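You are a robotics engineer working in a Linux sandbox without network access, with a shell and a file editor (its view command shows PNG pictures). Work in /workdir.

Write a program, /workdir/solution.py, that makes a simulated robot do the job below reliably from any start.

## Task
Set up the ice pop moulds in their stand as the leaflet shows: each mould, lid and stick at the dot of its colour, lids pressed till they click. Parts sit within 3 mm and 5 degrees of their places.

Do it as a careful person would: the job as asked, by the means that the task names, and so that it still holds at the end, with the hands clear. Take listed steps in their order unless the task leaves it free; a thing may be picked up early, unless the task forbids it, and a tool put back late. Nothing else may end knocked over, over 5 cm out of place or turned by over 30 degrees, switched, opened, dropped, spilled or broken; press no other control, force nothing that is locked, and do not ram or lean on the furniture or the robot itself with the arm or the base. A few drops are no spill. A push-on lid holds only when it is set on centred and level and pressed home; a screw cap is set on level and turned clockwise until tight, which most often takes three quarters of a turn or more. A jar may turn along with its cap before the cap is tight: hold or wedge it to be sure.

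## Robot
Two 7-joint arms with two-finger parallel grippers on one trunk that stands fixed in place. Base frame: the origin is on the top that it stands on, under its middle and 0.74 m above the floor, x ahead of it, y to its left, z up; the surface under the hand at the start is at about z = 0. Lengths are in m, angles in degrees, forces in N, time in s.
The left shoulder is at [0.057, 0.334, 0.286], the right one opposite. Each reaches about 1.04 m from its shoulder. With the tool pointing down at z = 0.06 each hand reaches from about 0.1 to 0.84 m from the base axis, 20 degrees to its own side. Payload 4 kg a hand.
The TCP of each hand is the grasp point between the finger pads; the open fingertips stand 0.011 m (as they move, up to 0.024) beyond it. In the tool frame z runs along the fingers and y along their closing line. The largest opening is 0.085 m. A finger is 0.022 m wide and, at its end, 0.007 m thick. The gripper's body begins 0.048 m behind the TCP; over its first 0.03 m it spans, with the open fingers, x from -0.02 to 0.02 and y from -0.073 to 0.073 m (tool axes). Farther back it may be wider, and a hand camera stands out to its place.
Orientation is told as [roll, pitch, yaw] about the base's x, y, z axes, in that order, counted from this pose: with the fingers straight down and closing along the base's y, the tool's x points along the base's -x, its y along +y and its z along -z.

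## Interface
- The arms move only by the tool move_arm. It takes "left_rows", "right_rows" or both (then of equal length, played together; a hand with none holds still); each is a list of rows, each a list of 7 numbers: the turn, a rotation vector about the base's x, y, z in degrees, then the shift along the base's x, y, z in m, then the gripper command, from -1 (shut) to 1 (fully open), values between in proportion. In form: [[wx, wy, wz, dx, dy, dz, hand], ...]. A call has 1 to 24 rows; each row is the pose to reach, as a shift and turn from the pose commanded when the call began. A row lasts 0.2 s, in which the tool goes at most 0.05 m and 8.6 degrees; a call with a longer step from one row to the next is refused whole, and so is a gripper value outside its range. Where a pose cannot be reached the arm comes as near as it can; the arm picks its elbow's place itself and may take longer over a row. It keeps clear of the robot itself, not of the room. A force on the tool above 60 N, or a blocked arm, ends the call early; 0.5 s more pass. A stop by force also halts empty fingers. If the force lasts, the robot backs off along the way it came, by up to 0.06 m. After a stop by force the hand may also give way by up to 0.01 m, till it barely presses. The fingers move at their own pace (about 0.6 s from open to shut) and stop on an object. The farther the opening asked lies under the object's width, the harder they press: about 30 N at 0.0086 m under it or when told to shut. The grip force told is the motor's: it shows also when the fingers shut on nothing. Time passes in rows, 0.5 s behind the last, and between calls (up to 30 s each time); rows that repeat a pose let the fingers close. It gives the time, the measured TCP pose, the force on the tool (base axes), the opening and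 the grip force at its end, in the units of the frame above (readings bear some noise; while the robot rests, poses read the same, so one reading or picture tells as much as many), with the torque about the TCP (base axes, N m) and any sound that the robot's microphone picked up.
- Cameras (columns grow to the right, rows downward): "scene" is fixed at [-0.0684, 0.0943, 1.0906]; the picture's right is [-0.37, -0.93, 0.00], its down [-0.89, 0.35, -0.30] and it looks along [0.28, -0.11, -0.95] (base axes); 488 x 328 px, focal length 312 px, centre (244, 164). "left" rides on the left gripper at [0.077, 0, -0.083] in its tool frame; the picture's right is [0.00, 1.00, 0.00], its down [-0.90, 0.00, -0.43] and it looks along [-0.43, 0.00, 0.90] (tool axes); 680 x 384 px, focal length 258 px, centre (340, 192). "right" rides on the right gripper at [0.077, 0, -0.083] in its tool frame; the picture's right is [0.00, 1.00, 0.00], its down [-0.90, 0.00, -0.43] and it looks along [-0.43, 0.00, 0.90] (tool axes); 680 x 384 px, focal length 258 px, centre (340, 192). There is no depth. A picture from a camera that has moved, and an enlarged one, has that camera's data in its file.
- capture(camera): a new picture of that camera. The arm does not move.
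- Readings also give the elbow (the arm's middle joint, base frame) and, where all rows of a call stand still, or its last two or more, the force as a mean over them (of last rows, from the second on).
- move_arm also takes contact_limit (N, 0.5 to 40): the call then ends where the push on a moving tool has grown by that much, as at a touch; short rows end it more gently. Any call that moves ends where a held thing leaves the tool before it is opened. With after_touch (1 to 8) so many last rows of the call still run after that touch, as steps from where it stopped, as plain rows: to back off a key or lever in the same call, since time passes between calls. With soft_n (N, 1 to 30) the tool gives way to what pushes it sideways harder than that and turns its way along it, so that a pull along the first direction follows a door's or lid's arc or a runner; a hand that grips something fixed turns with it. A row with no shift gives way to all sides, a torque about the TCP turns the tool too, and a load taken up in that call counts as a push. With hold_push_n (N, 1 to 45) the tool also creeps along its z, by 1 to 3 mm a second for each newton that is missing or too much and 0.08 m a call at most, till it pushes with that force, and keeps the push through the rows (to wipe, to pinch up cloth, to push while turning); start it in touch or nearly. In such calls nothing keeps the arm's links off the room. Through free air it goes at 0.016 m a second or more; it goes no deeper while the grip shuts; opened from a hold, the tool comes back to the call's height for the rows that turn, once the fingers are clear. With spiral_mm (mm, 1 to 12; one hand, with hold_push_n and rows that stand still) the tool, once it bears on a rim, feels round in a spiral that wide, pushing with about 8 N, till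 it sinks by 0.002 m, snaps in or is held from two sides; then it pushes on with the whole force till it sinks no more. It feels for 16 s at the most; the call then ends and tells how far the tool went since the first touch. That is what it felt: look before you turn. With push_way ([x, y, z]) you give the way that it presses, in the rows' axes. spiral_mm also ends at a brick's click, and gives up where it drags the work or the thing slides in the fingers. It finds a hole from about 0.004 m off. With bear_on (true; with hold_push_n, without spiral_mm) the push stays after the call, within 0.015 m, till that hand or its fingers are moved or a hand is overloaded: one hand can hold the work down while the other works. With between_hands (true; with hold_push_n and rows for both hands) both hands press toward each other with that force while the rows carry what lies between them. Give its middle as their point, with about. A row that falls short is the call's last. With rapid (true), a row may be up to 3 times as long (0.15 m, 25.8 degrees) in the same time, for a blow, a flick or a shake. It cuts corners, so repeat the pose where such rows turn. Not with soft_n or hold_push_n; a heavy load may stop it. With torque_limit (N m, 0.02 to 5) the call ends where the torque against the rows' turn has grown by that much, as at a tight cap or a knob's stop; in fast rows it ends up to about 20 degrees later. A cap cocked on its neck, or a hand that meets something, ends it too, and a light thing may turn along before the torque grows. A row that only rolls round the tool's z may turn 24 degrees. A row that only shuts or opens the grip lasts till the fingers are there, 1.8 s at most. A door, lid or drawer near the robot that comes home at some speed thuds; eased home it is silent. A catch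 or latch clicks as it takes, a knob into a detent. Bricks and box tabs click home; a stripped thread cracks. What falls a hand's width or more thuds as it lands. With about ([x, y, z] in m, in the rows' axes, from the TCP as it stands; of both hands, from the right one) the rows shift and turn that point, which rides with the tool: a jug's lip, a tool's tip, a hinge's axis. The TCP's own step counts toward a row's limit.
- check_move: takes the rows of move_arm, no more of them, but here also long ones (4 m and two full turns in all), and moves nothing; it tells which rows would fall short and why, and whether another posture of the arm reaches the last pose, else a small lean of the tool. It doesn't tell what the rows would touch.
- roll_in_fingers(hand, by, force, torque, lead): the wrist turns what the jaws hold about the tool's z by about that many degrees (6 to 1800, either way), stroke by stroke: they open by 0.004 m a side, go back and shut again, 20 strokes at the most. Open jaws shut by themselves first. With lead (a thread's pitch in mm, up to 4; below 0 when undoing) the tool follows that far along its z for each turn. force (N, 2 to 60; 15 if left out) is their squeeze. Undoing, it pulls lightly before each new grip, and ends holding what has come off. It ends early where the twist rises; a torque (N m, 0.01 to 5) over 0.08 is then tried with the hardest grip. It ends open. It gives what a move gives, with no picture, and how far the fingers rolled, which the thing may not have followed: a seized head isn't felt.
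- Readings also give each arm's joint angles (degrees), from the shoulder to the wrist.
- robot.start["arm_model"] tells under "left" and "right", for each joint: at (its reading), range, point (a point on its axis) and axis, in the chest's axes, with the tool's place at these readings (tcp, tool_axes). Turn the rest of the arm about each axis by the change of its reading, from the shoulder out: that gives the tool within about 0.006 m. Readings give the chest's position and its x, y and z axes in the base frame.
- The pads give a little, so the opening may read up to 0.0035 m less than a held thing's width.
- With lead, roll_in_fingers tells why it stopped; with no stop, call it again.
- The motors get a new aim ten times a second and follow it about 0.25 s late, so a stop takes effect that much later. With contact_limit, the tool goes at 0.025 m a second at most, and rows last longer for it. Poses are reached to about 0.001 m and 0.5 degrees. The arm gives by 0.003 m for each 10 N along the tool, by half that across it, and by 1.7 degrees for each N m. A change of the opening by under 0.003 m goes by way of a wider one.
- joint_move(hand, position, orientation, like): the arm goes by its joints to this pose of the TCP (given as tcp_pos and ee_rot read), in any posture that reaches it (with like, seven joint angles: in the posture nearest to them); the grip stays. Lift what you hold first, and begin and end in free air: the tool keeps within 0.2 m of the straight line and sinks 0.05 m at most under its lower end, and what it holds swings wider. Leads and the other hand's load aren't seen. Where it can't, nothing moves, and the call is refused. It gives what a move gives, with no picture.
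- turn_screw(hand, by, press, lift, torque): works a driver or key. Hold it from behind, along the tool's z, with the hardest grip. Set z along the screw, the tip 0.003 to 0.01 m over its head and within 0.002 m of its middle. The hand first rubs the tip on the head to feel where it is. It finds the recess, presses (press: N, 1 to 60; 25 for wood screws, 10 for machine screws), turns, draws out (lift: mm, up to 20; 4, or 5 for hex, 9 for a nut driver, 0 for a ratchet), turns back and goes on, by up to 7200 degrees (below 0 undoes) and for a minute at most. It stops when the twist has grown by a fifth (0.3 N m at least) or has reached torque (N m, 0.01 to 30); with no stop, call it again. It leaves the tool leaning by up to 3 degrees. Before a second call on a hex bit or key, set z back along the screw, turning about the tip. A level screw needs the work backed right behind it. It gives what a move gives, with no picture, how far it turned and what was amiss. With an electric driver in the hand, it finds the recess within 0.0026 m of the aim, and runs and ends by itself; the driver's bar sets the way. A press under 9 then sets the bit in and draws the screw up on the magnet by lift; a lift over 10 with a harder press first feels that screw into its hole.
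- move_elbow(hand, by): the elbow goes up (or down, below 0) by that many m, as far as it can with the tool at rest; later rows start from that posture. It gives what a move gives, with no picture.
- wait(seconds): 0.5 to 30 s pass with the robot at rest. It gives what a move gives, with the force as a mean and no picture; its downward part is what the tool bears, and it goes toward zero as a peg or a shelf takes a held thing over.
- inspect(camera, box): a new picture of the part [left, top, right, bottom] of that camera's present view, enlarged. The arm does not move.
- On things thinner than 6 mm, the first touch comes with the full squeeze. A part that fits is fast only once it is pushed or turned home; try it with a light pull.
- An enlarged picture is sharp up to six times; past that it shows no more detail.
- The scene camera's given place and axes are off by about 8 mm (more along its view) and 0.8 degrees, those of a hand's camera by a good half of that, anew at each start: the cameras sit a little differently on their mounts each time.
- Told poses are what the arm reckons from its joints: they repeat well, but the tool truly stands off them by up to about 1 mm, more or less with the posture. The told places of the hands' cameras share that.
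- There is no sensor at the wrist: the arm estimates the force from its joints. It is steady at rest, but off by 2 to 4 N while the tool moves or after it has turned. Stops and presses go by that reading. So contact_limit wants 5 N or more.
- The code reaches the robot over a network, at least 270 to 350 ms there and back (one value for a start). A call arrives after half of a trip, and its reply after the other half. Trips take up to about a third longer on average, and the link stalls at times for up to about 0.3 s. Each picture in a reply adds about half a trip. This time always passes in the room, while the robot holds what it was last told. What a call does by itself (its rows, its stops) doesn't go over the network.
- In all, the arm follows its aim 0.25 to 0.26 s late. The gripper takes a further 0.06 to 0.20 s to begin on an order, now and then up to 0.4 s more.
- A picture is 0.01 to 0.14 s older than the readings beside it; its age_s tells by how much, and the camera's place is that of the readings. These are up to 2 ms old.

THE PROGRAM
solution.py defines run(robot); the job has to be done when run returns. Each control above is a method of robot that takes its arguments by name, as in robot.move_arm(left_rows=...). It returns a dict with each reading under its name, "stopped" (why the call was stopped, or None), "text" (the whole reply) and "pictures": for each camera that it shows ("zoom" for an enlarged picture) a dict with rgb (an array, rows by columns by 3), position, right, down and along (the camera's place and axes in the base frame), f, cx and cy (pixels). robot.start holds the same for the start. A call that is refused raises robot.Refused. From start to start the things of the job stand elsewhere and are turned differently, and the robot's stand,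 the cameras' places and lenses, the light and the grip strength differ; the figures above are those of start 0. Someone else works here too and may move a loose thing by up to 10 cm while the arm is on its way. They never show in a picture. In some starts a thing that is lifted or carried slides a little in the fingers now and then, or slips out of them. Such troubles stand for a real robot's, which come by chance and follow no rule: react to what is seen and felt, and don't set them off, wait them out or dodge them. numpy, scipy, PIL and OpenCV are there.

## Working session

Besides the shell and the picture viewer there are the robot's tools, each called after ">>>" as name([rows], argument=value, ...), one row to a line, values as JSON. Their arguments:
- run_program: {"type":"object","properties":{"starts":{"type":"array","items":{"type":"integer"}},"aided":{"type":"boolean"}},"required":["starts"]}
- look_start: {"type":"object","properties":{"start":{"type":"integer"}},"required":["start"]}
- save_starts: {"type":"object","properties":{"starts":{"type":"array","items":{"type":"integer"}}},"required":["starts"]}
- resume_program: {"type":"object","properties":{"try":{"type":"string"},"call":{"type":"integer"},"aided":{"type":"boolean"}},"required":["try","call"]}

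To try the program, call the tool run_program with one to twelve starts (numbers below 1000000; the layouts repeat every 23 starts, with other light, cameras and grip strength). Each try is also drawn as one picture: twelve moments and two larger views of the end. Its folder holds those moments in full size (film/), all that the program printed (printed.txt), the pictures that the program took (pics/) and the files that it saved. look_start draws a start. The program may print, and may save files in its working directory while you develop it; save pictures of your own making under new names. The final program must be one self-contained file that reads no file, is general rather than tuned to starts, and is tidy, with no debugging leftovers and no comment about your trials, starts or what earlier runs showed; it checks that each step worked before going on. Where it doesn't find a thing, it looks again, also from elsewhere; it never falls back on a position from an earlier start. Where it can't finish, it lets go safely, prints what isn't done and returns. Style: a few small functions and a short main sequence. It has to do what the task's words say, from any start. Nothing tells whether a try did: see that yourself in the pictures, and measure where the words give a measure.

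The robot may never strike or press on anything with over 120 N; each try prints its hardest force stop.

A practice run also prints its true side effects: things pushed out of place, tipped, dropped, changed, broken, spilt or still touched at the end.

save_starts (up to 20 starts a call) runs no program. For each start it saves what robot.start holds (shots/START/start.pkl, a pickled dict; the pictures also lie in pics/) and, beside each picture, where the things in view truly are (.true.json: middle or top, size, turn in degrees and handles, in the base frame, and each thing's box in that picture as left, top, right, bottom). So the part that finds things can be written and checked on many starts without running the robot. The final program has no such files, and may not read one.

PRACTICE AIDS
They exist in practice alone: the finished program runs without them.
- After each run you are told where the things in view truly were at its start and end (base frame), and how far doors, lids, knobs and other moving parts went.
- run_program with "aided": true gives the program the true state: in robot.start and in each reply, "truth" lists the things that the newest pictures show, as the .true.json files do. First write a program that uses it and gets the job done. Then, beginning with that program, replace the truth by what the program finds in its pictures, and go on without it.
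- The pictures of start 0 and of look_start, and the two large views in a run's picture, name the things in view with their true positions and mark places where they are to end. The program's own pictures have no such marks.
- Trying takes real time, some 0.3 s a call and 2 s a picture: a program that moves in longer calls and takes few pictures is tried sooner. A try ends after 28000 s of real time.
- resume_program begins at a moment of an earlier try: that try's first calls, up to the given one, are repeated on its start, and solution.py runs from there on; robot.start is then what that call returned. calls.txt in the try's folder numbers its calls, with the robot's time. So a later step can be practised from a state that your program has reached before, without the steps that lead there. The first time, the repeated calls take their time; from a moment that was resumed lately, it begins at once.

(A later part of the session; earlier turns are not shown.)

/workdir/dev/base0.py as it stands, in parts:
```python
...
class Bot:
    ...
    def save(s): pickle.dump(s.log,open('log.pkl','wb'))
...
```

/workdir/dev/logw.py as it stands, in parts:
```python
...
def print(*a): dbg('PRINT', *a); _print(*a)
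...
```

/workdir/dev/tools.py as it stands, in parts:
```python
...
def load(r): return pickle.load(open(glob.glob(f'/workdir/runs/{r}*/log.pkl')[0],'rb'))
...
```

>>> run_program(starts=[278,279,280,281,282,283,284,285,286,292])

```text
start 278: the program ran to its end; ended at 1076 s after 590 calls; force stops 0; side effects: none; picture: runs/032_start278/film.png
truly, at the start (base frame, m): mould stand middle [0.264, -0.037, 0.043], turned -85.0 degrees; slotted plate middle [0.39, -0.03, 0.005], turned -90.0 degrees; red mould middle [0.257, 0.175, 0.042], turned -100.0 degrees; red stick middle [0.479, -0.325, 0.06], turned -106.0 degrees; orange mould middle [0.136, 0.147, 0.042], turned -2.0 degrees; orange stick middle [0.499, -0.254, 0.06], turned -106.0 degrees; yellow mould middle [0.338, 0.394, 0.042], turned -90.0 degrees; yellow stick middle [0.469, -0.358, 0.06], turned -106.0 degrees; green mould middle [0.189, 0.288, 0.042], turned 59.0 degrees; green stick middle [0.519, -0.182, 0.06], turned -106.0 degrees; blue mould middle [0.344, 0.195, 0.042], turned 10.0 degrees; blue stick middle [0.489, -0.289, 0.06], turned -106.0 degrees; purple mould middle [0.283, 0.331, 0.042], turned -139.0 degrees; purple stick middle [0.509, -0.218, 0.06], turned -106.0 degrees; red lid middle [0.082, -0.221, 0.011], turned -115.0 degrees; orange lid middle [0.206, -0.51, 0.011], turned -102.0 degrees
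truly, at the end (base frame, m): mould stand middle [0.264, -0.037, 0.043], turned -85.0 degrees; slotted plate middle [0.267, -0.036, 0.079], turned -85.0 degrees; red mould middle [0.258, 0.078, 0.053], turned -85.0 degrees; red stick middle [0.258, 0.078, 0.092], turned -85.0 degrees; orange mould middle [0.261, 0.032, 0.053], turned -85.0 degrees; yellow mould middle [0.264, -0.012, 0.053], turned 95.0 degrees; green mould middle [0.268, -0.059, 0.053], turned 95.0 degrees; blue mould middle [0.273, -0.105, 0.053], turned -85.0 degrees; blue stick middle [0.273, -0.105, 0.092], turned -85.0 degrees; purple mould middle [0.276, -0.15, 0.053], turned 95.0 degrees; purple stick middle [0.276, -0.15, 0.092], turned -85.0 degrees; red lid middle [0.258, 0.078, 0.1], turned 95.0 degrees; orange lid middle [0.261, 0.032, 0.1], turned -85.0 degrees; yellow lid middle [0.264, -0.012, 0.1], turned -85.0 degrees; green lid middle [0.268, -0.059, 0.1], turned 95.0 degrees; blue lid middle [0.273, -0.105, 0.1], turned -85.0 degrees
plate: it is not between the fingers
plate: it is not between the fingers
red stick: it is not between the fingers
All parts are in place.

start 279: the program ran to its end; ended at 1261 s after 636 calls; force stops 0; side effects: none; picture: runs/032_start279/film.png
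truly, at the start (base frame, m): mould stand middle [0.158, -0.022, 0.043], turned -95.0 degrees; slotted plate middle [0.341, -0.023, 0.005], turned -83.0 degrees; red mould middle [0.355, 0.198, 0.042], turned -9.0 degrees; red stick middle [0.427, -0.4, 0.06], turned -86.0 degrees; orange mould middle [0.266, 0.192, 0.042], turned -167.0 degrees; orange stick middle [0.421, -0.326, 0.06], turned -86.0 degrees; yellow mould middle [0.335, 0.331, 0.042], turned -90.0 degrees; yellow stick middle [0.429, -0.434, 0.06], turned -86.0 degrees; green mould middle [0.198, 0.215, 0.042], turned 85.0 degrees; green stick middle [0.415, -0.252, 0.06], turned -86.0 degrees; blue mould middle [0.496, 0.2, 0.042], turned 44.0 degrees; blue stick middle [0.424, -0.363, 0.06], turned -86.0 degrees; purple mould middle [0.236, 0.275, 0.042], turned -93.0 degrees; purple stick middle [0.418, -0.289, 0.06], turned -86.0 degrees; red lid middle [0.22, -0.299, 0.011], turned -138.0 degrees; orange lid middle [0.253, -0.374, 0.011], turned 7.0 degrees
truly, at the end (base frame, m): mould stand middle [0.158, -0.022, 0.043], turned -95.0 degrees; slotted plate middle [0.162, -0.022, 0.079], turned -95.0 degrees; red mould middle [0.173, 0.092, 0.053], turned -96.0 degrees; red stick middle [0.173, 0.091, 0.092], turned -95.0 degrees; orange mould middle [0.168, 0.046, 0.053], turned 85.0 degrees; orange stick middle [0.168, 0.047, 0.092], turned -95.0 degrees; yellow mould middle [0.163, 0.0, 0.053], turned -96.0 degrees; yellow stick middle [0.163, 0.0, 0.092], turned -95.0 degrees; green mould middle [0.159, -0.045, 0.053], turned 85.0 degrees; green stick middle [0.159, -0.044, 0.092], turned -95.0 degrees; blue mould middle [0.154, -0.091, 0.053], turned -95.0 degrees; blue stick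 middle [0.154, -0.091, 0.092], turned 86.0 degrees; purple mould middle [0.151, -0.136, 0.053], turned -95.0 degrees; purple stick middle [0.151, -0.136, 0.092], turned -95.0 degrees; red lid middle [0.173, 0.092, 0.1], turned -96.0 degrees; orange lid middle [0.168, 0.046, 0.1], turned 85.0 degrees
yellow mould: it is not between the fingers
blue mould: it is not between the fingers
red lid: it is not where it was
blue stick: it is not between the fingers
All parts are in place.

start 280: the program ran to its end; ended at 833 s after 472 calls; force stops 0; side effects: none; picture: runs/032_start280/film.png
truly, at the start (base frame, m): mould stand middle [0.228, -0.066, 0.043], turned -92.0 degrees; slotted plate middle [0.39, -0.08, 0.005], turned -90.0 degrees; red mould middle [0.383, 0.119, 0.042], turned 61.0 degrees; red stick middle [0.455, -0.462, 0.06], turned -99.0 degrees; orange mould middle [0.111, 0.056, 0.042], turned 160.0 degrees; orange stick middle [0.466, -0.389, 0.06], turned -99.0 degrees; yellow mould middle [0.361, 0.271, 0.042], turned -41.0 degrees; yellow stick middle [0.45, -0.496, 0.06], turned -99.0 degrees; green mould middle [0.08, 0.199, 0.042], turned -132.0 degrees; green stick middle [0.478, -0.315, 0.06], turned -99.0 degrees; blue mould middle [0.26, 0.156, 0.042], turned -45.0 degrees; blue stick middle [0.461, -0.425, 0.06], turned -99.0 degrees; purple mould middle [0.243, 0.319, 0.042], turned -60.0 degrees; purple stick middle [0.472, -0.352, 0.06], turned -99.0 degrees; red lid middle [0.28, -0.302, 0.011], turned -27.0 degrees; orange lid middle [0.384, -0.521, 0.011], turned 4.0 degrees
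truly, at the end (base frame, m): mould stand middle [0.228, -0.066, 0.043], turned -92.0 degrees; slotted plate middle [0.233, -0.066, 0.079], turned -92.0 degrees; red mould middle [0.236, 0.05, 0.053], turned 88.0 degrees; red stick middle [0.237, 0.05, 0.092], turned -92.0 degrees; orange mould middle [0.235, 0.003, 0.053], turned 88.0 degrees; orange stick middle [0.235, 0.003, 0.092], turned -91.0 degrees; yellow mould middle [0.234, -0.043, 0.053], turned -92.0 degrees; yellow stick middle [0.234, -0.042, 0.092], turned -92.0 degrees; green mould middle [0.232, -0.089, 0.053], turned 89.0 degrees; green stick middle [0.232, -0.089, 0.092], turned -92.0 degrees; blue mould middle [0.231, -0.134, 0.053], turned -92.0 degrees; blue stick middle [0.231, -0.134, 0.092], turned -91.0 degrees; purple mould middle [0.23, -0.181, 0.053], turned -92.0 degrees; purple stick middle [0.23, -0.181, 0.092], turned -91.0 degrees; red lid middle [0.236, 0.05, 0.1], turned 88.0 degrees; orange lid middle [0.235, 0.003, 0.1], turned 88.0 degrees
All parts are in place.

start 281: the program ran to its end; ended at 841 s after 463 calls; force stops 0; side effects: none; picture: runs/032_start281/film.png
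truly, at the start (base frame, m): mould stand middle [0.195, -0.043, 0.043], turned 107.0 degrees; slotted plate middle [0.372, 0.039, 0.005], turned -84.0 degrees; red mould middle [0.235, 0.173, 0.042], turned -158.0 degrees; red stick middle [0.427, -0.391, 0.06], turned -88.0 degrees; orange stick middle [0.424, -0.317, 0.06], turned -88.0 degrees; yellow mould middle [0.456, 0.24, 0.042], turned 162.0 degrees; yellow stick middle [0.429, -0.425, 0.06], turned -88.0 degrees; green mould middle [0.195, 0.26, 0.042], turned 116.0 degrees; green stick middle [0.422, -0.243, 0.06], turned -88.0 degrees; blue mould middle [0.302, 0.261, 0.042], turned 160.0 degrees; blue stick middle [0.426, -0.354, 0.06], turned -88.0 degrees; purple mould middle [0.255, 0.362, 0.042], turned -53.0 degrees; purple stick middle [0.423, -0.28, 0.06], turned -88.0 degrees; red lid middle [0.125, -0.259, 0.011], turned 97.0 degrees; orange lid middle [0.27, -0.441, 0.011], turned -86.0 degrees; yellow lid middle [0.216, -0.282, 0.011], turned -119.0 degrees
truly, at the end (base frame, m): mould stand middle [0.195, -0.043, 0.043], turned 107.0 degrees; slotted plate middle [0.191, -0.045, 0.079], turned -73.0 degrees; red mould middle [0.225, -0.154, 0.053], turned -73.0 degrees; orange mould middle [0.212, -0.11, 0.053], turned -73.0 degrees; yellow mould middle [0.198, -0.067, 0.053], turned 107.0 degrees; green mould middle [0.185, -0.024, 0.053], turned 107.0 degrees; blue mould middle [0.17, 0.02, 0.053], turned 108.0 degrees; blue stick middle [0.17, 0.02, 0.092], turned -72.0 degrees; purple mould middle [0.156, 0.065, 0.053], turned -73.0 degrees; purple stick middle [0.156, 0.065, 0.092], turned -73.0 degrees; red lid middle [0.225, -0.154, 0.1], turned 107.0 degrees; orange lid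 middle [0.212, -0.11, 0.1], turned -73.0 degrees; yellow lid middle [0.198, -0.067, 0.1], turned -73.0 degrees; green lid middle [0.185, -0.024, 0.1], turned -73.0 degrees; blue lid middle [0.17, 0.02, 0.1], turned -72.0 degrees; purple lid middle [0.156, 0.065, 0.1], turned -73.0 degrees
All parts are in place.

start 282: the program ran to its end; ended at 841 s after 458 calls; force stops 0; side effects: none; picture: runs/032_start282/film.png
truly, at the start (base frame, m): mould stand middle [0.28, -0.122, 0.043], turned -89.0 degrees; slotted plate middle [0.38, -0.128, 0.005], turned -89.0 degrees; red mould middle [0.409, 0.162, 0.042], turned 69.0 degrees; red stick middle [0.426, -0.491, 0.06], turned -88.0 degrees; orange mould middle [0.186, 0.041, 0.042], turned 179.0 degrees; orange stick middle [0.424, -0.417, 0.06], turned -88.0 degrees; yellow mould middle [0.362, 0.26, 0.042], turned 110.0 degrees; yellow stick middle [0.427, -0.526, 0.06], turned -88.0 degrees; green mould middle [0.247, 0.137, 0.042], turned 169.0 degrees; green stick middle [0.422, -0.343, 0.06], turned -88.0 degrees; blue mould middle [0.412, 0.08, 0.042], turned -77.0 degrees; blue stick middle [0.425, -0.454, 0.06], turned -88.0 degrees; purple mould middle [0.177, 0.261, 0.042], turned 18.0 degrees; purple stick middle [0.423, -0.38, 0.06], turned -88.0 degrees; red lid middle [0.207, -0.387, 0.011], turned 26.0 degrees; orange lid middle [0.238, -0.49, 0.011], turned 154.0 degrees
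truly, at the end (base frame, m): mould stand middle [0.28, -0.122, 0.043], turned -89.0 degrees; slotted plate middle [0.284, -0.122, 0.079], turned -89.0 degrees; red mould middle [0.282, -0.008, 0.053], turned 91.0 degrees; red stick middle [0.282, -0.007, 0.092], turned -90.0 degrees; orange mould middle [0.282, -0.053, 0.053], turned 90.0 degrees; orange stick middle [0.282, -0.053, 0.092], turned -90.0 degrees; yellow mould middle [0.284, -0.098, 0.053], turned 90.0 degrees; yellow stick middle [0.283, -0.098, 0.092], turned -89.0 degrees; green mould middle [0.285, -0.145, 0.053], turned 90.0 degrees; green stick middle [0.285, -0.145, 0.092], turned -89.0 degrees; blue mould middle [0.284, -0.191, 0.053], turned -89.0 degrees; blue stick middle [0.284, -0.191, 0.092], turned -88.0 degrees; purple mould middle [0.285, -0.237, 0.053], turned 91.0 degrees; purple stick middle [0.284, -0.237, 0.092], turned -88.0 degrees; red lid middle [0.282, -0.008, 0.1], turned 91.0 degrees; orange lid middle [0.282, -0.053, 0.1], turned -89.0 degrees
All parts are in place.

start 283: the program ran to its end; ended at 1099 s after 564 calls; force stops 0; side effects: none; picture: runs/032_start283/film.png
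truly, at the start (base frame, m): mould stand middle [0.272, -0.205, 0.043], turned -93.0 degrees; slotted plate middle [0.395, -0.147, 0.005], turned -91.0 degrees; red mould middle [0.3, 0.009, 0.042], turned 15.0 degrees; red stick middle [0.522, -0.514, 0.06], turned -62.0 degrees; orange mould middle [0.082, -0.076, 0.042], turned -141.0 degrees; orange stick middle [0.487, -0.449, 0.06], turned -62.0 degrees; yellow stick middle [0.539, -0.544, 0.06], turned -62.0 degrees; green mould middle [0.228, 0.127, 0.042], turned -36.0 degrees; green stick middle [0.452, -0.384, 0.06], turned -62.0 degrees; blue mould middle [0.303, 0.093, 0.042], turned 174.0 degrees; blue stick middle [0.505, -0.481, 0.06], turned -62.0 degrees; purple mould middle [0.158, 0.062, 0.042], turned -82.0 degrees; purple stick middle [0.469, -0.416, 0.06], turned -62.0 degrees; red lid middle [0.244, -0.473, 0.011], turned -95.0 degrees; orange lid middle [0.275, -0.567, 0.011], turned 23.0 degrees; yellow lid middle [0.161, -0.228, 0.011], turned 72.0 degrees
truly, at the end (base frame, m): mould stand middle [0.272, -0.205, 0.043], turned -93.0 degrees; slotted plate middle [0.276, -0.205, 0.079], turned -93.0 degrees; red mould middle [0.281, -0.089, 0.053], turned 87.0 degrees; red stick middle [0.282, -0.089, 0.092], turned -93.0 degrees; orange mould middle [0.279, -0.136, 0.053], turned -93.0 degrees; orange stick middle [0.279, -0.136, 0.092], turned -93.0 degrees; yellow mould middle [0.276, -0.181, 0.053], turned -93.0 degrees; yellow stick middle [0.276, -0.181, 0.092], turned -93.0 degrees; green mould middle [0.275, -0.228, 0.053], turned -93.0 degrees; green stick middle [0.275, -0.227, 0.092], turned -93.0 degrees; blue mould middle [0.273, -0.275, 0.053], turned 87.0 degrees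; blue stick middle [0.272, -0.275, 0.092], turned -93.0 degrees; purple mould middle [0.271, -0.319, 0.053], turned 87.0 degrees; purple stick middle [0.271, -0.32, 0.092], turned -92.0 degrees; red lid middle [0.281, -0.089, 0.1], turned -93.0 degrees; orange lid middle [0.279, -0.136, 0.1], turned 87.0 degrees
purple mould: it is not between the fingers
All parts are in place.

start 284: the program ran to its end; ended at 911 s after 487 calls; force stops 0; side effects: none; picture: runs/032_start284/film.png
truly, at the start (base frame, m): mould stand middle [0.259, -0.129, 0.043], turned -80.0 degrees; slotted plate middle [0.399, -0.108, 0.005], turned -84.0 degrees; red mould middle [0.391, 0.105, 0.042], turned 111.0 degrees; red stick middle [0.435, -0.499, 0.06], turned -91.0 degrees; orange mould middle [0.117, 0.014, 0.042], turned -11.0 degrees; orange stick middle [0.436, -0.425, 0.06], turned -91.0 degrees; yellow mould middle [0.215, 0.307, 0.042], turned 171.0 degrees; yellow stick middle [0.434, -0.533, 0.06], turned -91.0 degrees; green mould middle [0.228, 0.121, 0.042], turned -93.0 degrees; green stick middle [0.436, -0.351, 0.06], turned -91.0 degrees; blue mould middle [0.303, 0.182, 0.042], turned -69.0 degrees; blue stick middle [0.435, -0.462, 0.06], turned -91.0 degrees; purple mould middle [0.212, 0.214, 0.042], turned -166.0 degrees; purple stick middle [0.436, -0.388, 0.06], turned -91.0 degrees; red lid middle [0.218, -0.394, 0.011], turned -62.0 degrees; orange lid middle [0.336, -0.505, 0.011], turned -163.0 degrees
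truly, at the end (base frame, m): mould stand middle [0.259, -0.129, 0.043], turned -80.0 degrees; slotted plate middle [0.262, -0.127, 0.079], turned -80.0 degrees; orange mould middle [0.251, -0.059, 0.053], turned -80.0 degrees; yellow mould middle [0.259, -0.104, 0.053], turned -80.0 degrees; green mould middle [0.267, -0.15, 0.053], turned -80.0 degrees; blue mould middle [0.274, -0.195, 0.053], turned 100.0 degrees; blue stick middle [0.274, -0.195, 0.092], turned -81.0 degrees; purple mould middle [0.282, -0.241, 0.053], turned -80.0 degrees; purple stick middle [0.282, -0.241, 0.092], turned -80.0 degrees; blue lid middle [0.274, -0.195, 0.1], turned -80.0 degrees; purple lid middle [0.282, -0.241, 0.1], turned 100.0 degrees
All parts are in place.

start 285: the program ran to its end; ended at 810 s after 456 calls; force stops 0; side effects: none; picture: runs/032_start285/film.png
truly, at the start (base frame, m): mould stand middle [0.261, -0.08, 0.043], turned -90.0 degrees; slotted plate middle [0.402, -0.083, 0.005], turned -91.0 degrees; red mould middle [0.263, 0.157, 0.042], turned 141.0 degrees; red stick middle [0.446, -0.448, 0.06], turned -84.0 degrees; orange mould middle [0.12, 0.053, 0.042], turned -39.0 degrees; orange stick middle [0.437, -0.375, 0.06], turned -84.0 degrees; yellow mould middle [0.276, 0.356, 0.042], turned -113.0 degrees; yellow stick middle [0.449, -0.482, 0.06], turned -84.0 degrees; green mould middle [0.146, 0.182, 0.042], turned 49.0 degrees; green stick middle [0.429, -0.301, 0.06], turned -84.0 degrees; blue mould middle [0.387, 0.276, 0.042], turned -115.0 degrees; blue stick middle [0.442, -0.412, 0.06], turned -84.0 degrees; purple stick middle [0.433, -0.338, 0.06], turned -84.0 degrees; orange lid middle [0.261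, -0.302, 0.011], turned -55.0 degrees; yellow lid middle [0.025, -0.204, 0.011], turned 67.0 degrees; green lid middle [0.336, -0.369, 0.011], turned -100.0 degrees
truly, at the end (base frame, m): mould stand middle [0.261, -0.08, 0.043], turned -90.0 degrees; slotted plate middle [0.265, -0.08, 0.079], turned -90.0 degrees; red mould middle [0.264, 0.036, 0.053], turned 90.0 degrees; red stick middle [0.264, 0.036, 0.092], turned -90.0 degrees; orange mould middle [0.264, -0.01, 0.053], turned -90.0 degrees; orange stick middle [0.265, -0.01, 0.092], turned -90.0 degrees; yellow mould middle [0.264, -0.057, 0.053], turned 90.0 degrees; yellow stick middle [0.264, -0.056, 0.092], turned -89.0 degrees; green mould middle [0.265, -0.103, 0.053], turned 90.0 degrees; green stick middle [0.265, -0.103, 0.092], turned -90.0 degrees; blue mould middle [0.264, -0.148, 0.053], turned -90.0 degrees; blue stick middle [0.264, -0.148, 0.092], turned -89.0 degrees; purple mould middle [0.265, -0.195, 0.053], turned -89.0 degrees; purple stick middle [0.264, -0.195, 0.092], turned -90.0 degrees; red lid middle [0.264, 0.036, 0.1], turned 90.0 degrees; orange lid middle [0.264, -0.01, 0.1], turned -90.0 degrees
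All parts are in place.

start 286: the program ran to its end; ended at 928 s after 494 calls; force stops 0; side effects: none; picture: runs/032_start286/film.png
truly, at the start (base frame, m): mould stand middle [0.149, -0.087, 0.043], turned 74.0 degrees; slotted plate middle [0.348, -0.127, 0.005], turned -102.0 degrees; red mould middle [0.38, 0.077, 0.042], turned -74.0 degrees; red stick middle [0.443, -0.492, 0.06], turned -104.0 degrees; orange mould middle [0.303, 0.076, 0.042], turned -92.0 degrees; orange stick middle [0.461, -0.42, 0.06], turned -104.0 degrees; yellow mould middle [0.318, 0.259, 0.042], turned -140.0 degrees; yellow stick middle [0.434, -0.525, 0.06], turned -104.0 degrees; green mould middle [0.112, 0.189, 0.042], turned -9.0 degrees; green stick middle [0.479, -0.349, 0.06], turned -104.0 degrees; blue mould middle [0.259, 0.151, 0.042], turned -62.0 degrees; blue stick middle [0.452, -0.456, 0.06], turned -104.0 degrees; purple mould middle [0.197, 0.277, 0.042], turned -129.0 degrees; purple stick middle [0.47, -0.385, 0.06], turned -104.0 degrees; red lid middle [0.181, -0.407, 0.011], turned -165.0 degrees; orange lid middle [0.416, -0.589, 0.011], turned 73.0 degrees
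truly, at the end (base frame, m): mould stand middle [0.149, -0.087, 0.043], turned 74.0 degrees; slotted plate middle [0.146, -0.086, 0.079], turned -106.0 degrees; yellow mould middle [0.14, -0.109, 0.053], turned 74.0 degrees; green mould middle [0.153, -0.064, 0.053], turned 74.0 degrees; blue mould middle [0.165, -0.02, 0.053], turned -106.0 degrees; blue stick middle [0.165, -0.02, 0.092], turned -106.0 degrees; purple mould middle [0.178, 0.024, 0.053], turned -106.0 degrees; purple stick middle [0.178, 0.024, 0.092], turned -106.0 degrees; red lid middle [0.116, -0.196, 0.1], turned -106.0 degrees; orange lid middle [0.128, -0.153, 0.1], turned -107.0 degrees; yellow lid middle [0.14, -0.109, 0.1], turned 75.0 degrees; green lid middle [0.153, -0.064, 0.1], turned -106.0 degrees; blue lid middle [0.165, -0.02, 0.1], turned 75.0 degrees; purple lid middle [0.178, 0.024, 0.1], turned 74.0 degrees
purple lid: its place doesn't show clearly
All parts are in place.

start 292: the program ran to its end; ended at 871 s after 449 calls; force stops 0; side effects: none; picture: runs/032_start292/film.png
truly, at the start (base frame, m): mould stand middle [0.263, -0.08, 0.043], turned 89.0 degrees; slotted plate middle [0.404, -0.104, 0.005], turned -88.0 degrees; red mould middle [0.417, 0.149, 0.042], turned 88.0 degrees; red stick middle [0.419, -0.481, 0.06], turned -97.0 degrees; orange mould middle [0.103, 0.169, 0.042], turned -68.0 degrees; orange stick middle [0.428, -0.408, 0.06], turned -97.0 degrees; yellow mould middle [0.242, 0.336, 0.042], turned 10.0 degrees; yellow stick middle [0.415, -0.515, 0.06], turned -97.0 degrees; green mould middle [0.197, 0.185, 0.042], turned -5.0 degrees; green stick middle [0.437, -0.334, 0.06], turned -97.0 degrees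; blue mould middle [0.289, 0.157, 0.042], turned 177.0 degrees; blue stick middle [0.423, -0.445, 0.06], turned -97.0 degrees; purple mould middle [0.137, 0.251, 0.042], turned 61.0 degrees; purple stick middle [0.432, -0.371, 0.06], turned -97.0 degrees; orange lid middle [0.349, -0.446, 0.011], turned 146.0 degrees; yellow lid middle [0.187, -0.323, 0.011], turned 157.0 degrees
truly, at the end (base frame, m): mould stand middle [0.263, -0.08, 0.043], turned 89.0 degrees; slotted plate middle [0.259, -0.079, 0.079], turned -91.0 degrees; red mould middle [0.258, -0.193, 0.053], turned 89.0 degrees; red stick middle [0.257, -0.193, 0.092], turned -90.0 degrees; orange mould middle [0.258, -0.149, 0.053], turned 89.0 degrees; orange stick middle [0.259, -0.148, 0.092], turned -90.0 degrees; yellow mould middle [0.258, -0.102, 0.053], turned 89.0 degrees; yellow stick middle [0.258, -0.102, 0.092], turned -91.0 degrees; green mould middle [0.26, -0.056, 0.053], turned 89.0 degrees; green stick middle [0.261, -0.055, 0.092], turned -91.0 degrees; blue mould middle [0.26, -0.011, 0.053], turned 89.0 degrees; blue stick middle [0.261, -0.011, 0.092], turned -91.0 degrees; purple mould middle [0.261, 0.036, 0.053], turned 90.0 degrees; purple stick middle [0.261, 0.035, 0.092], turned -90.0 degrees; red lid middle [0.258, -0.193, 0.1], turned 90.0 degrees; orange lid middle [0.258, -0.149, 0.1], turned -91.0 degrees
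All parts are in place.
```

```bash
cd /workdir; cp solution.py dev/final_032.py; cmp solution.py runs/032_start292/solution.py && echo same; python3 - <<'E'
import glob
from PIL import Image, ImageDraw
S=[278,279,280,281,282,283,284,285,286,292]
W=Image.new('RGB',(4*480,5*272))
for i,s in enumerate(S):
    d=f'runs/032_start{s}'; P=sorted(glob.glob(d+'/pics/*.png'))
    for k,f in enumerate([[f for f in P if 'zoom' not in f][-1],P[-1]]):
        im=Image.open(f).convert('RGB').resize((480,272)); ImageDraw.Draw(im).text((5,5),str(s),fill=(255,255,0)); W.paste(im,(((i%2)*2+k)*480,(i//2)*272))
W.save('dev/a.png')
W=Image.new('RGB',(4*480,3*322))
for i,s in enumerate(S):
    f=sorted(glob.glob(f'runs/032_start{s}/film/*.png'))[-1]
    im=Image.open(f).convert('RGB').resize((480,322)); ImageDraw.Draw(im).text((5,5),str(s),fill=(255,255,0)); W.paste(im,((i%4)*480,(i//4)*322))
W.save('dev/b.png')
E
```

```text
same
```

View /workdir/dev/a.png

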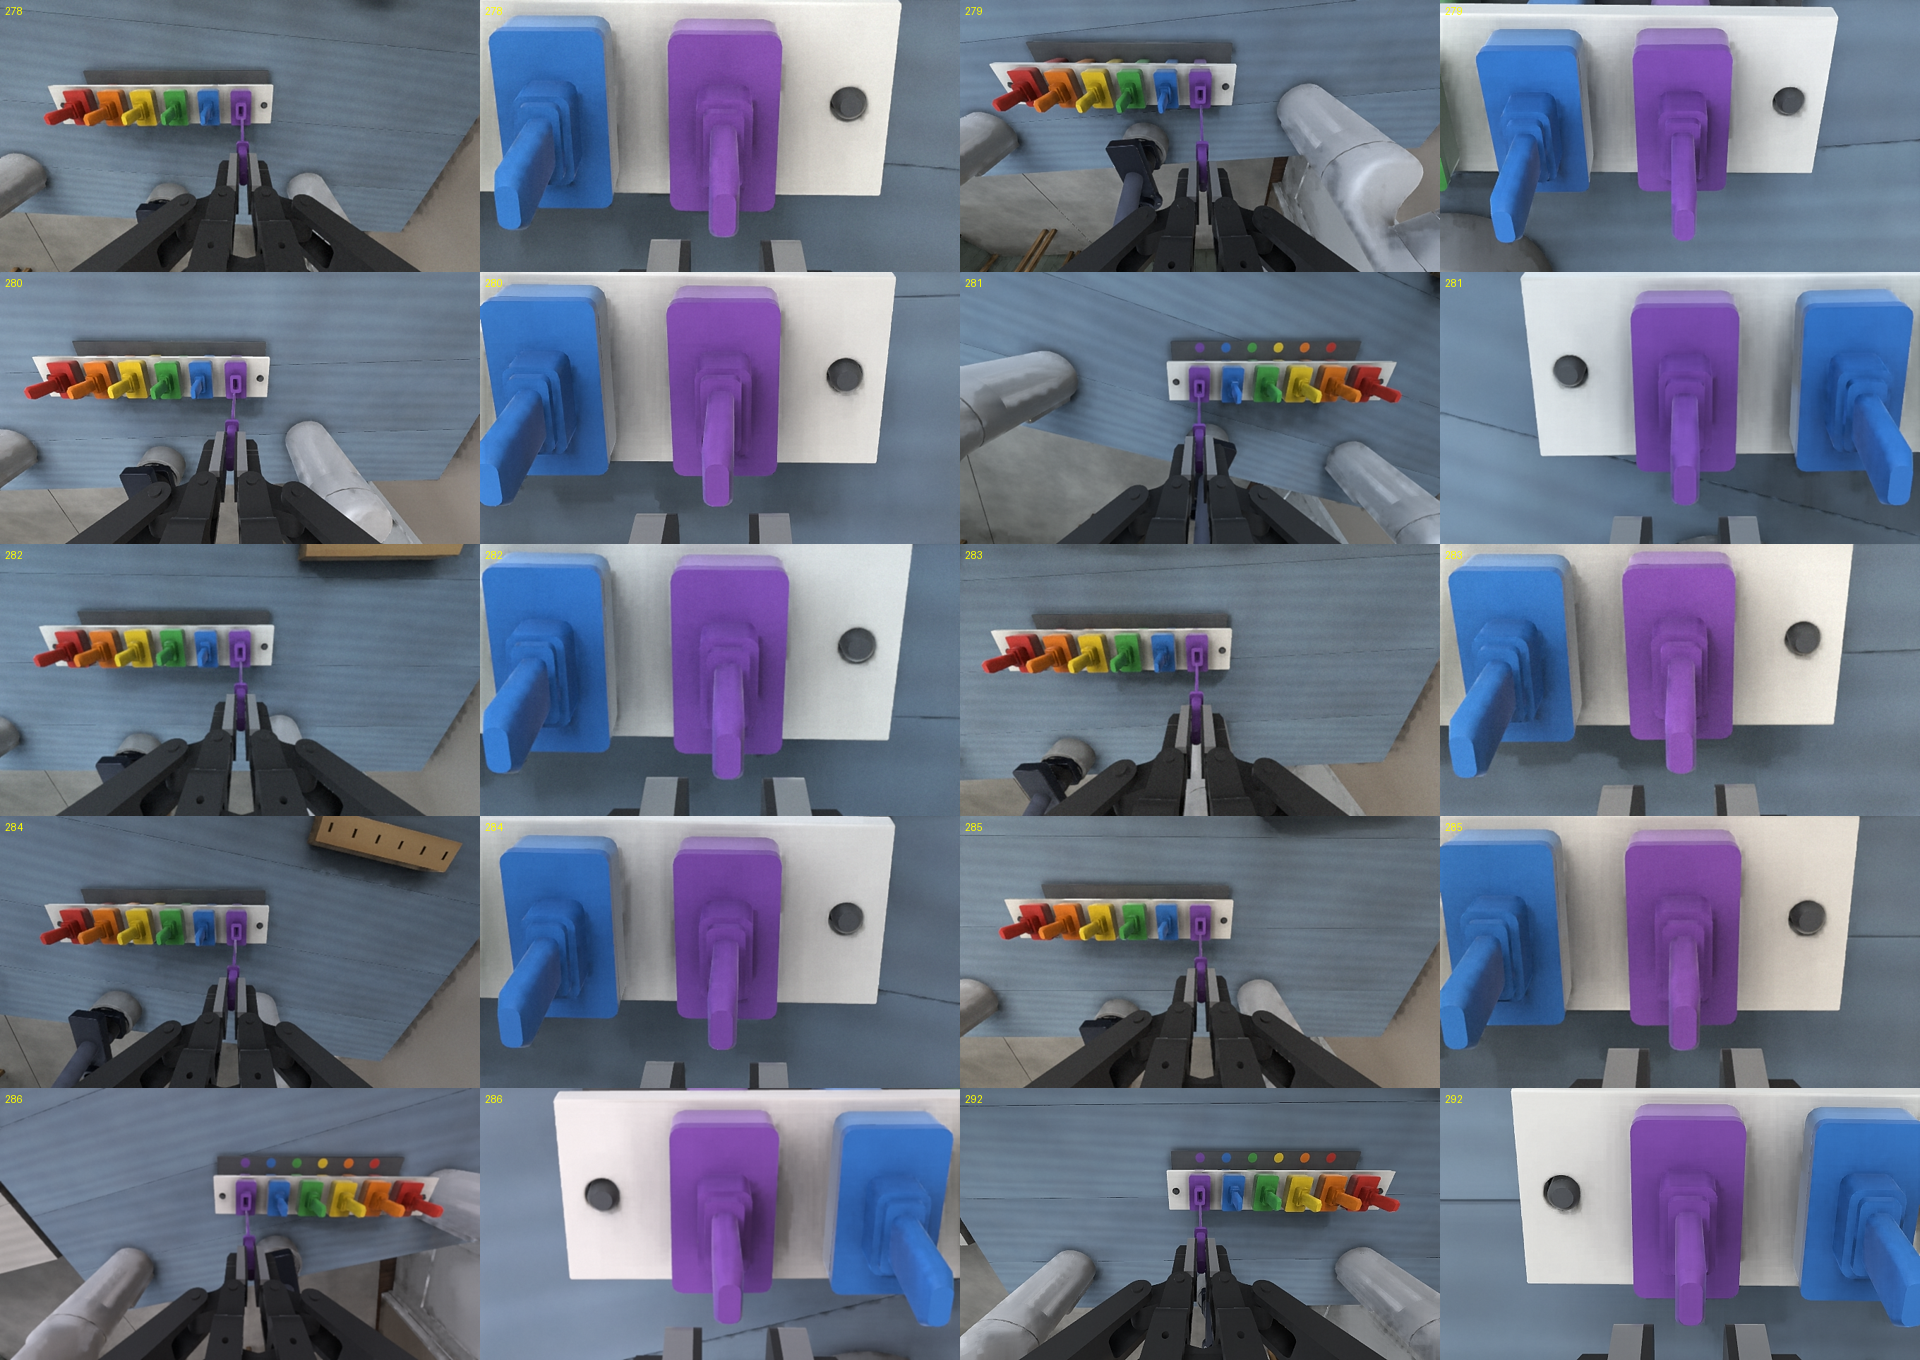

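View /workdir/dev/b.png

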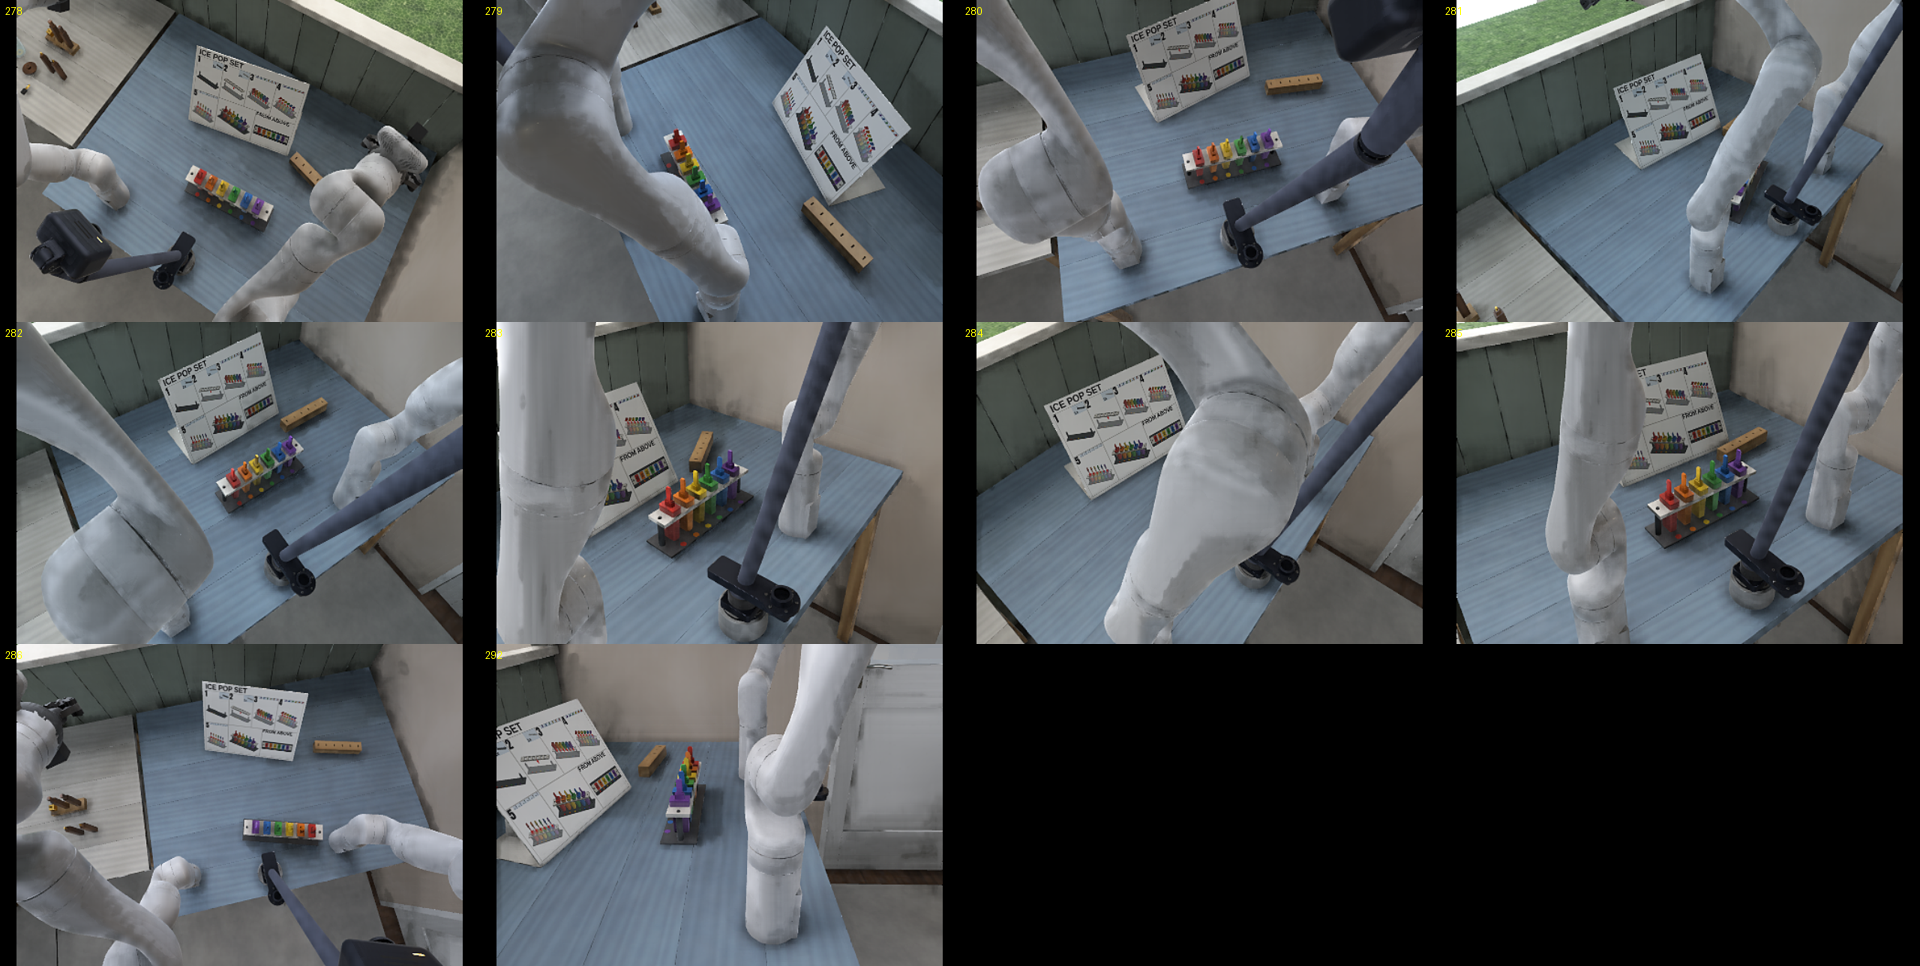

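```bash
cd /workdir; python3 - <<'E'
import glob,json,os
from PIL import Image, ImageDraw
rows=[]
for s in (278,279,283,286):
    P=sorted(glob.glob(f'runs/032_start{s}/pics/*.png'))
    def station(f):
        j=json.load(open(f[:-3]+'json')); return 'zoom' not in f and abs(j['position'][2]-.463)<.004
    for i in range(14,len(P)-1):
        if station(P[i]) and not station(P[i-1]):
            j=i
            while j<len(P) and station(P[j]): j+=1
            rows.append((s,[P[i-2],P[i-1],P[j],P[j+1]])); print(s,[os.path.basename(f) for f in rows[-1][1]])
W=Image.new('RGB',(4*340,len(rows)*192))
for r,(s,fs) in enumerate(rows):
    for k,f in enumerate(fs):
        im=Image.open(f).convert('RGB').resize((340,192)); ImageDraw.Draw(im).text((5,5),f'{s} {os.path.basename(f)}',fill=(255,255,0)); W.paste(im,(k*340,r*192))
W.save('dev/a.png')
E
```

```text
278 ['054_zoom.png', '057_zoom.png', '087_zoom.png', '090_zoom.png']
278 ['132_zoom.png', '134_zoom.png', '158_zoom.png', '162_zoom.png']
278 ['503_zoom.png', '505_zoom.png', '526_zoom.png', '528_zoom.png']
279 ['135_zoom.png', '138_zoom.png', '163_zoom.png', '167_zoom.png']
279 ['224_zoom.png', '227_zoom.png', '253_zoom.png', '256_zoom.png']
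279 ['309_zoom.png', '318_zoom.png', '340_zoom.png', '344_zoom.png']
279 ['631_zoom.png', '633_zoom.png', '654_zoom.png', '656_zoom.png']
283 ['212_zoom.png', '214_zoom.png', '240_zoom.png', '243_zoom.png']
286 ['376_zoom.png', '380_zoom.png', '405_zoom.png', '407_zoom.png']
```

View /workdir/dev/a.png

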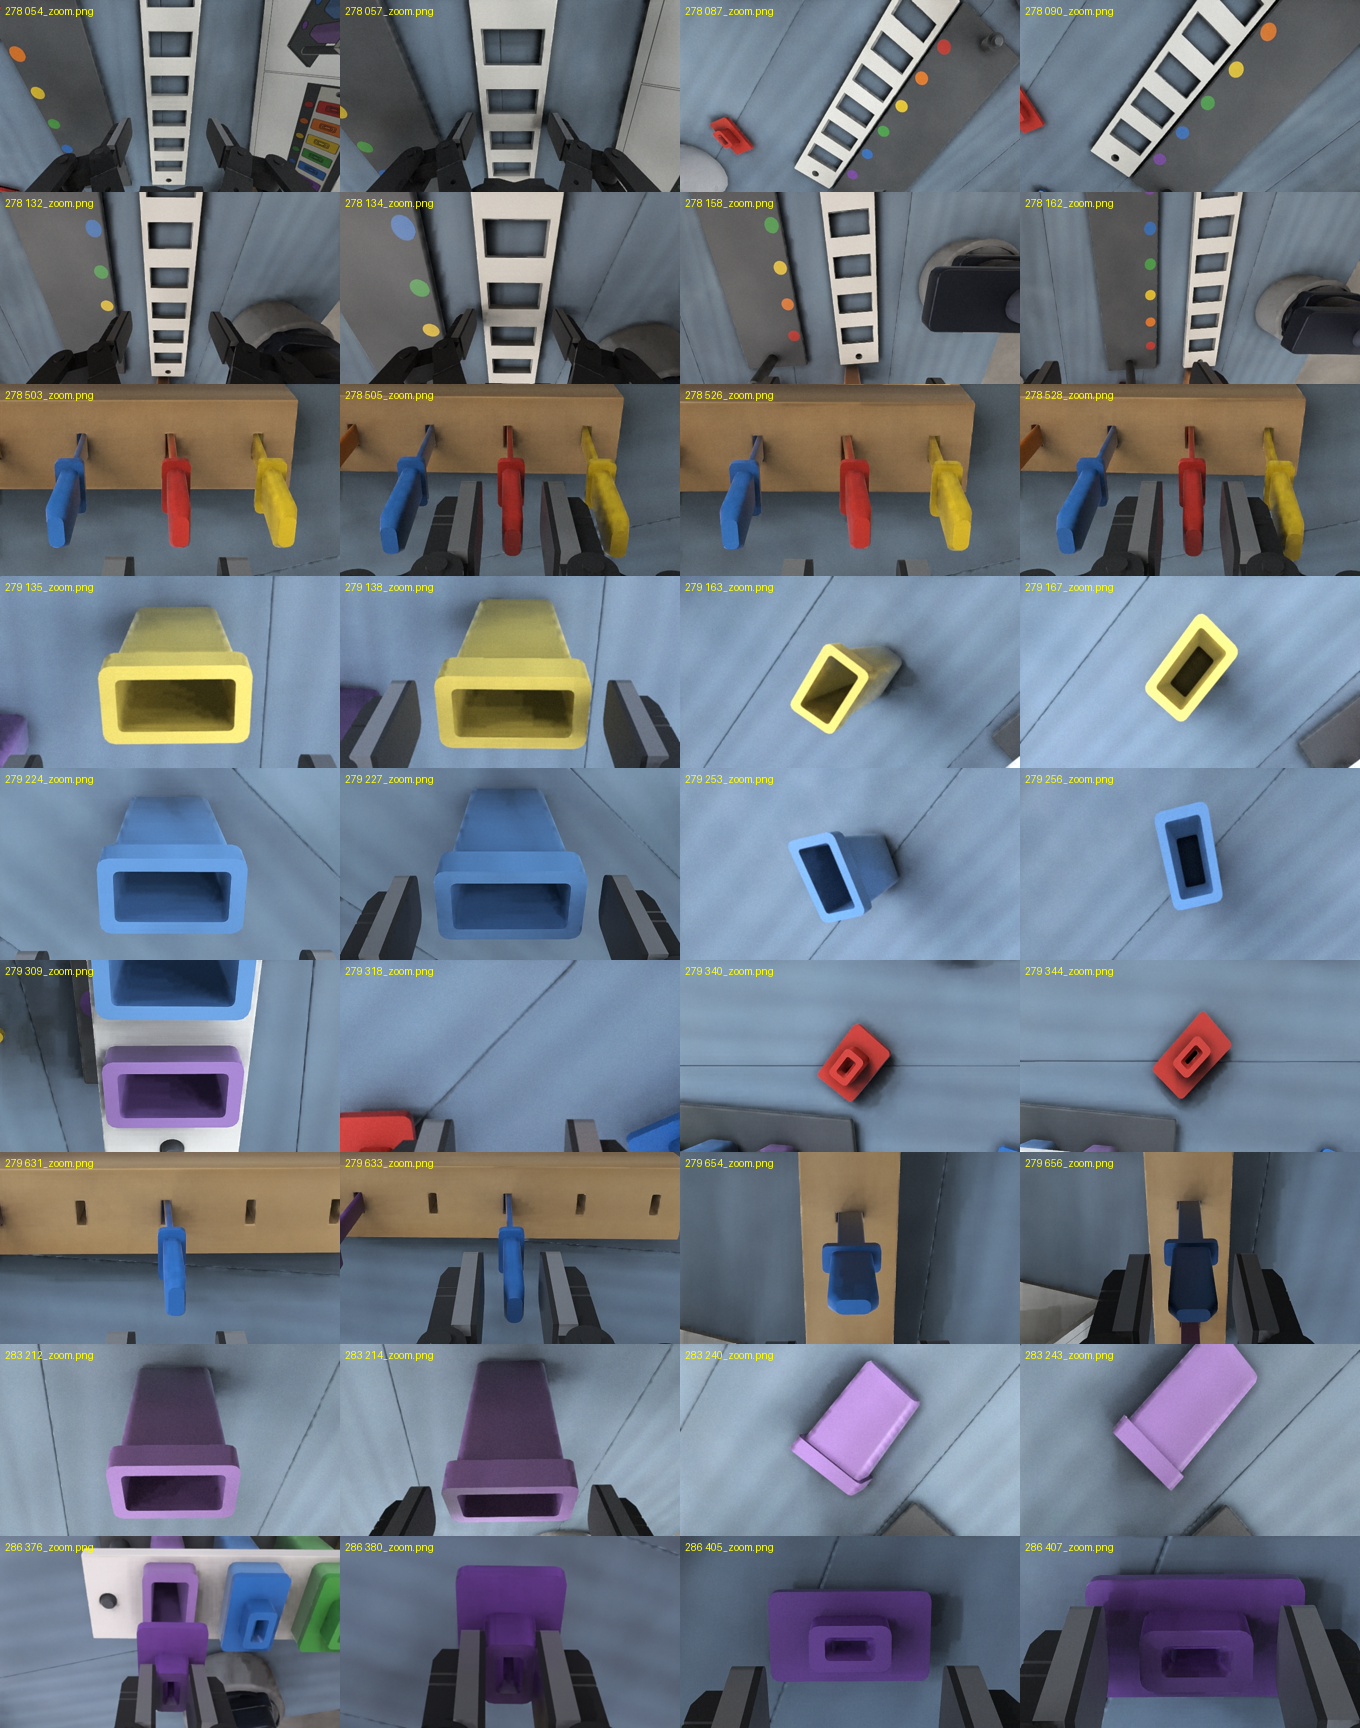

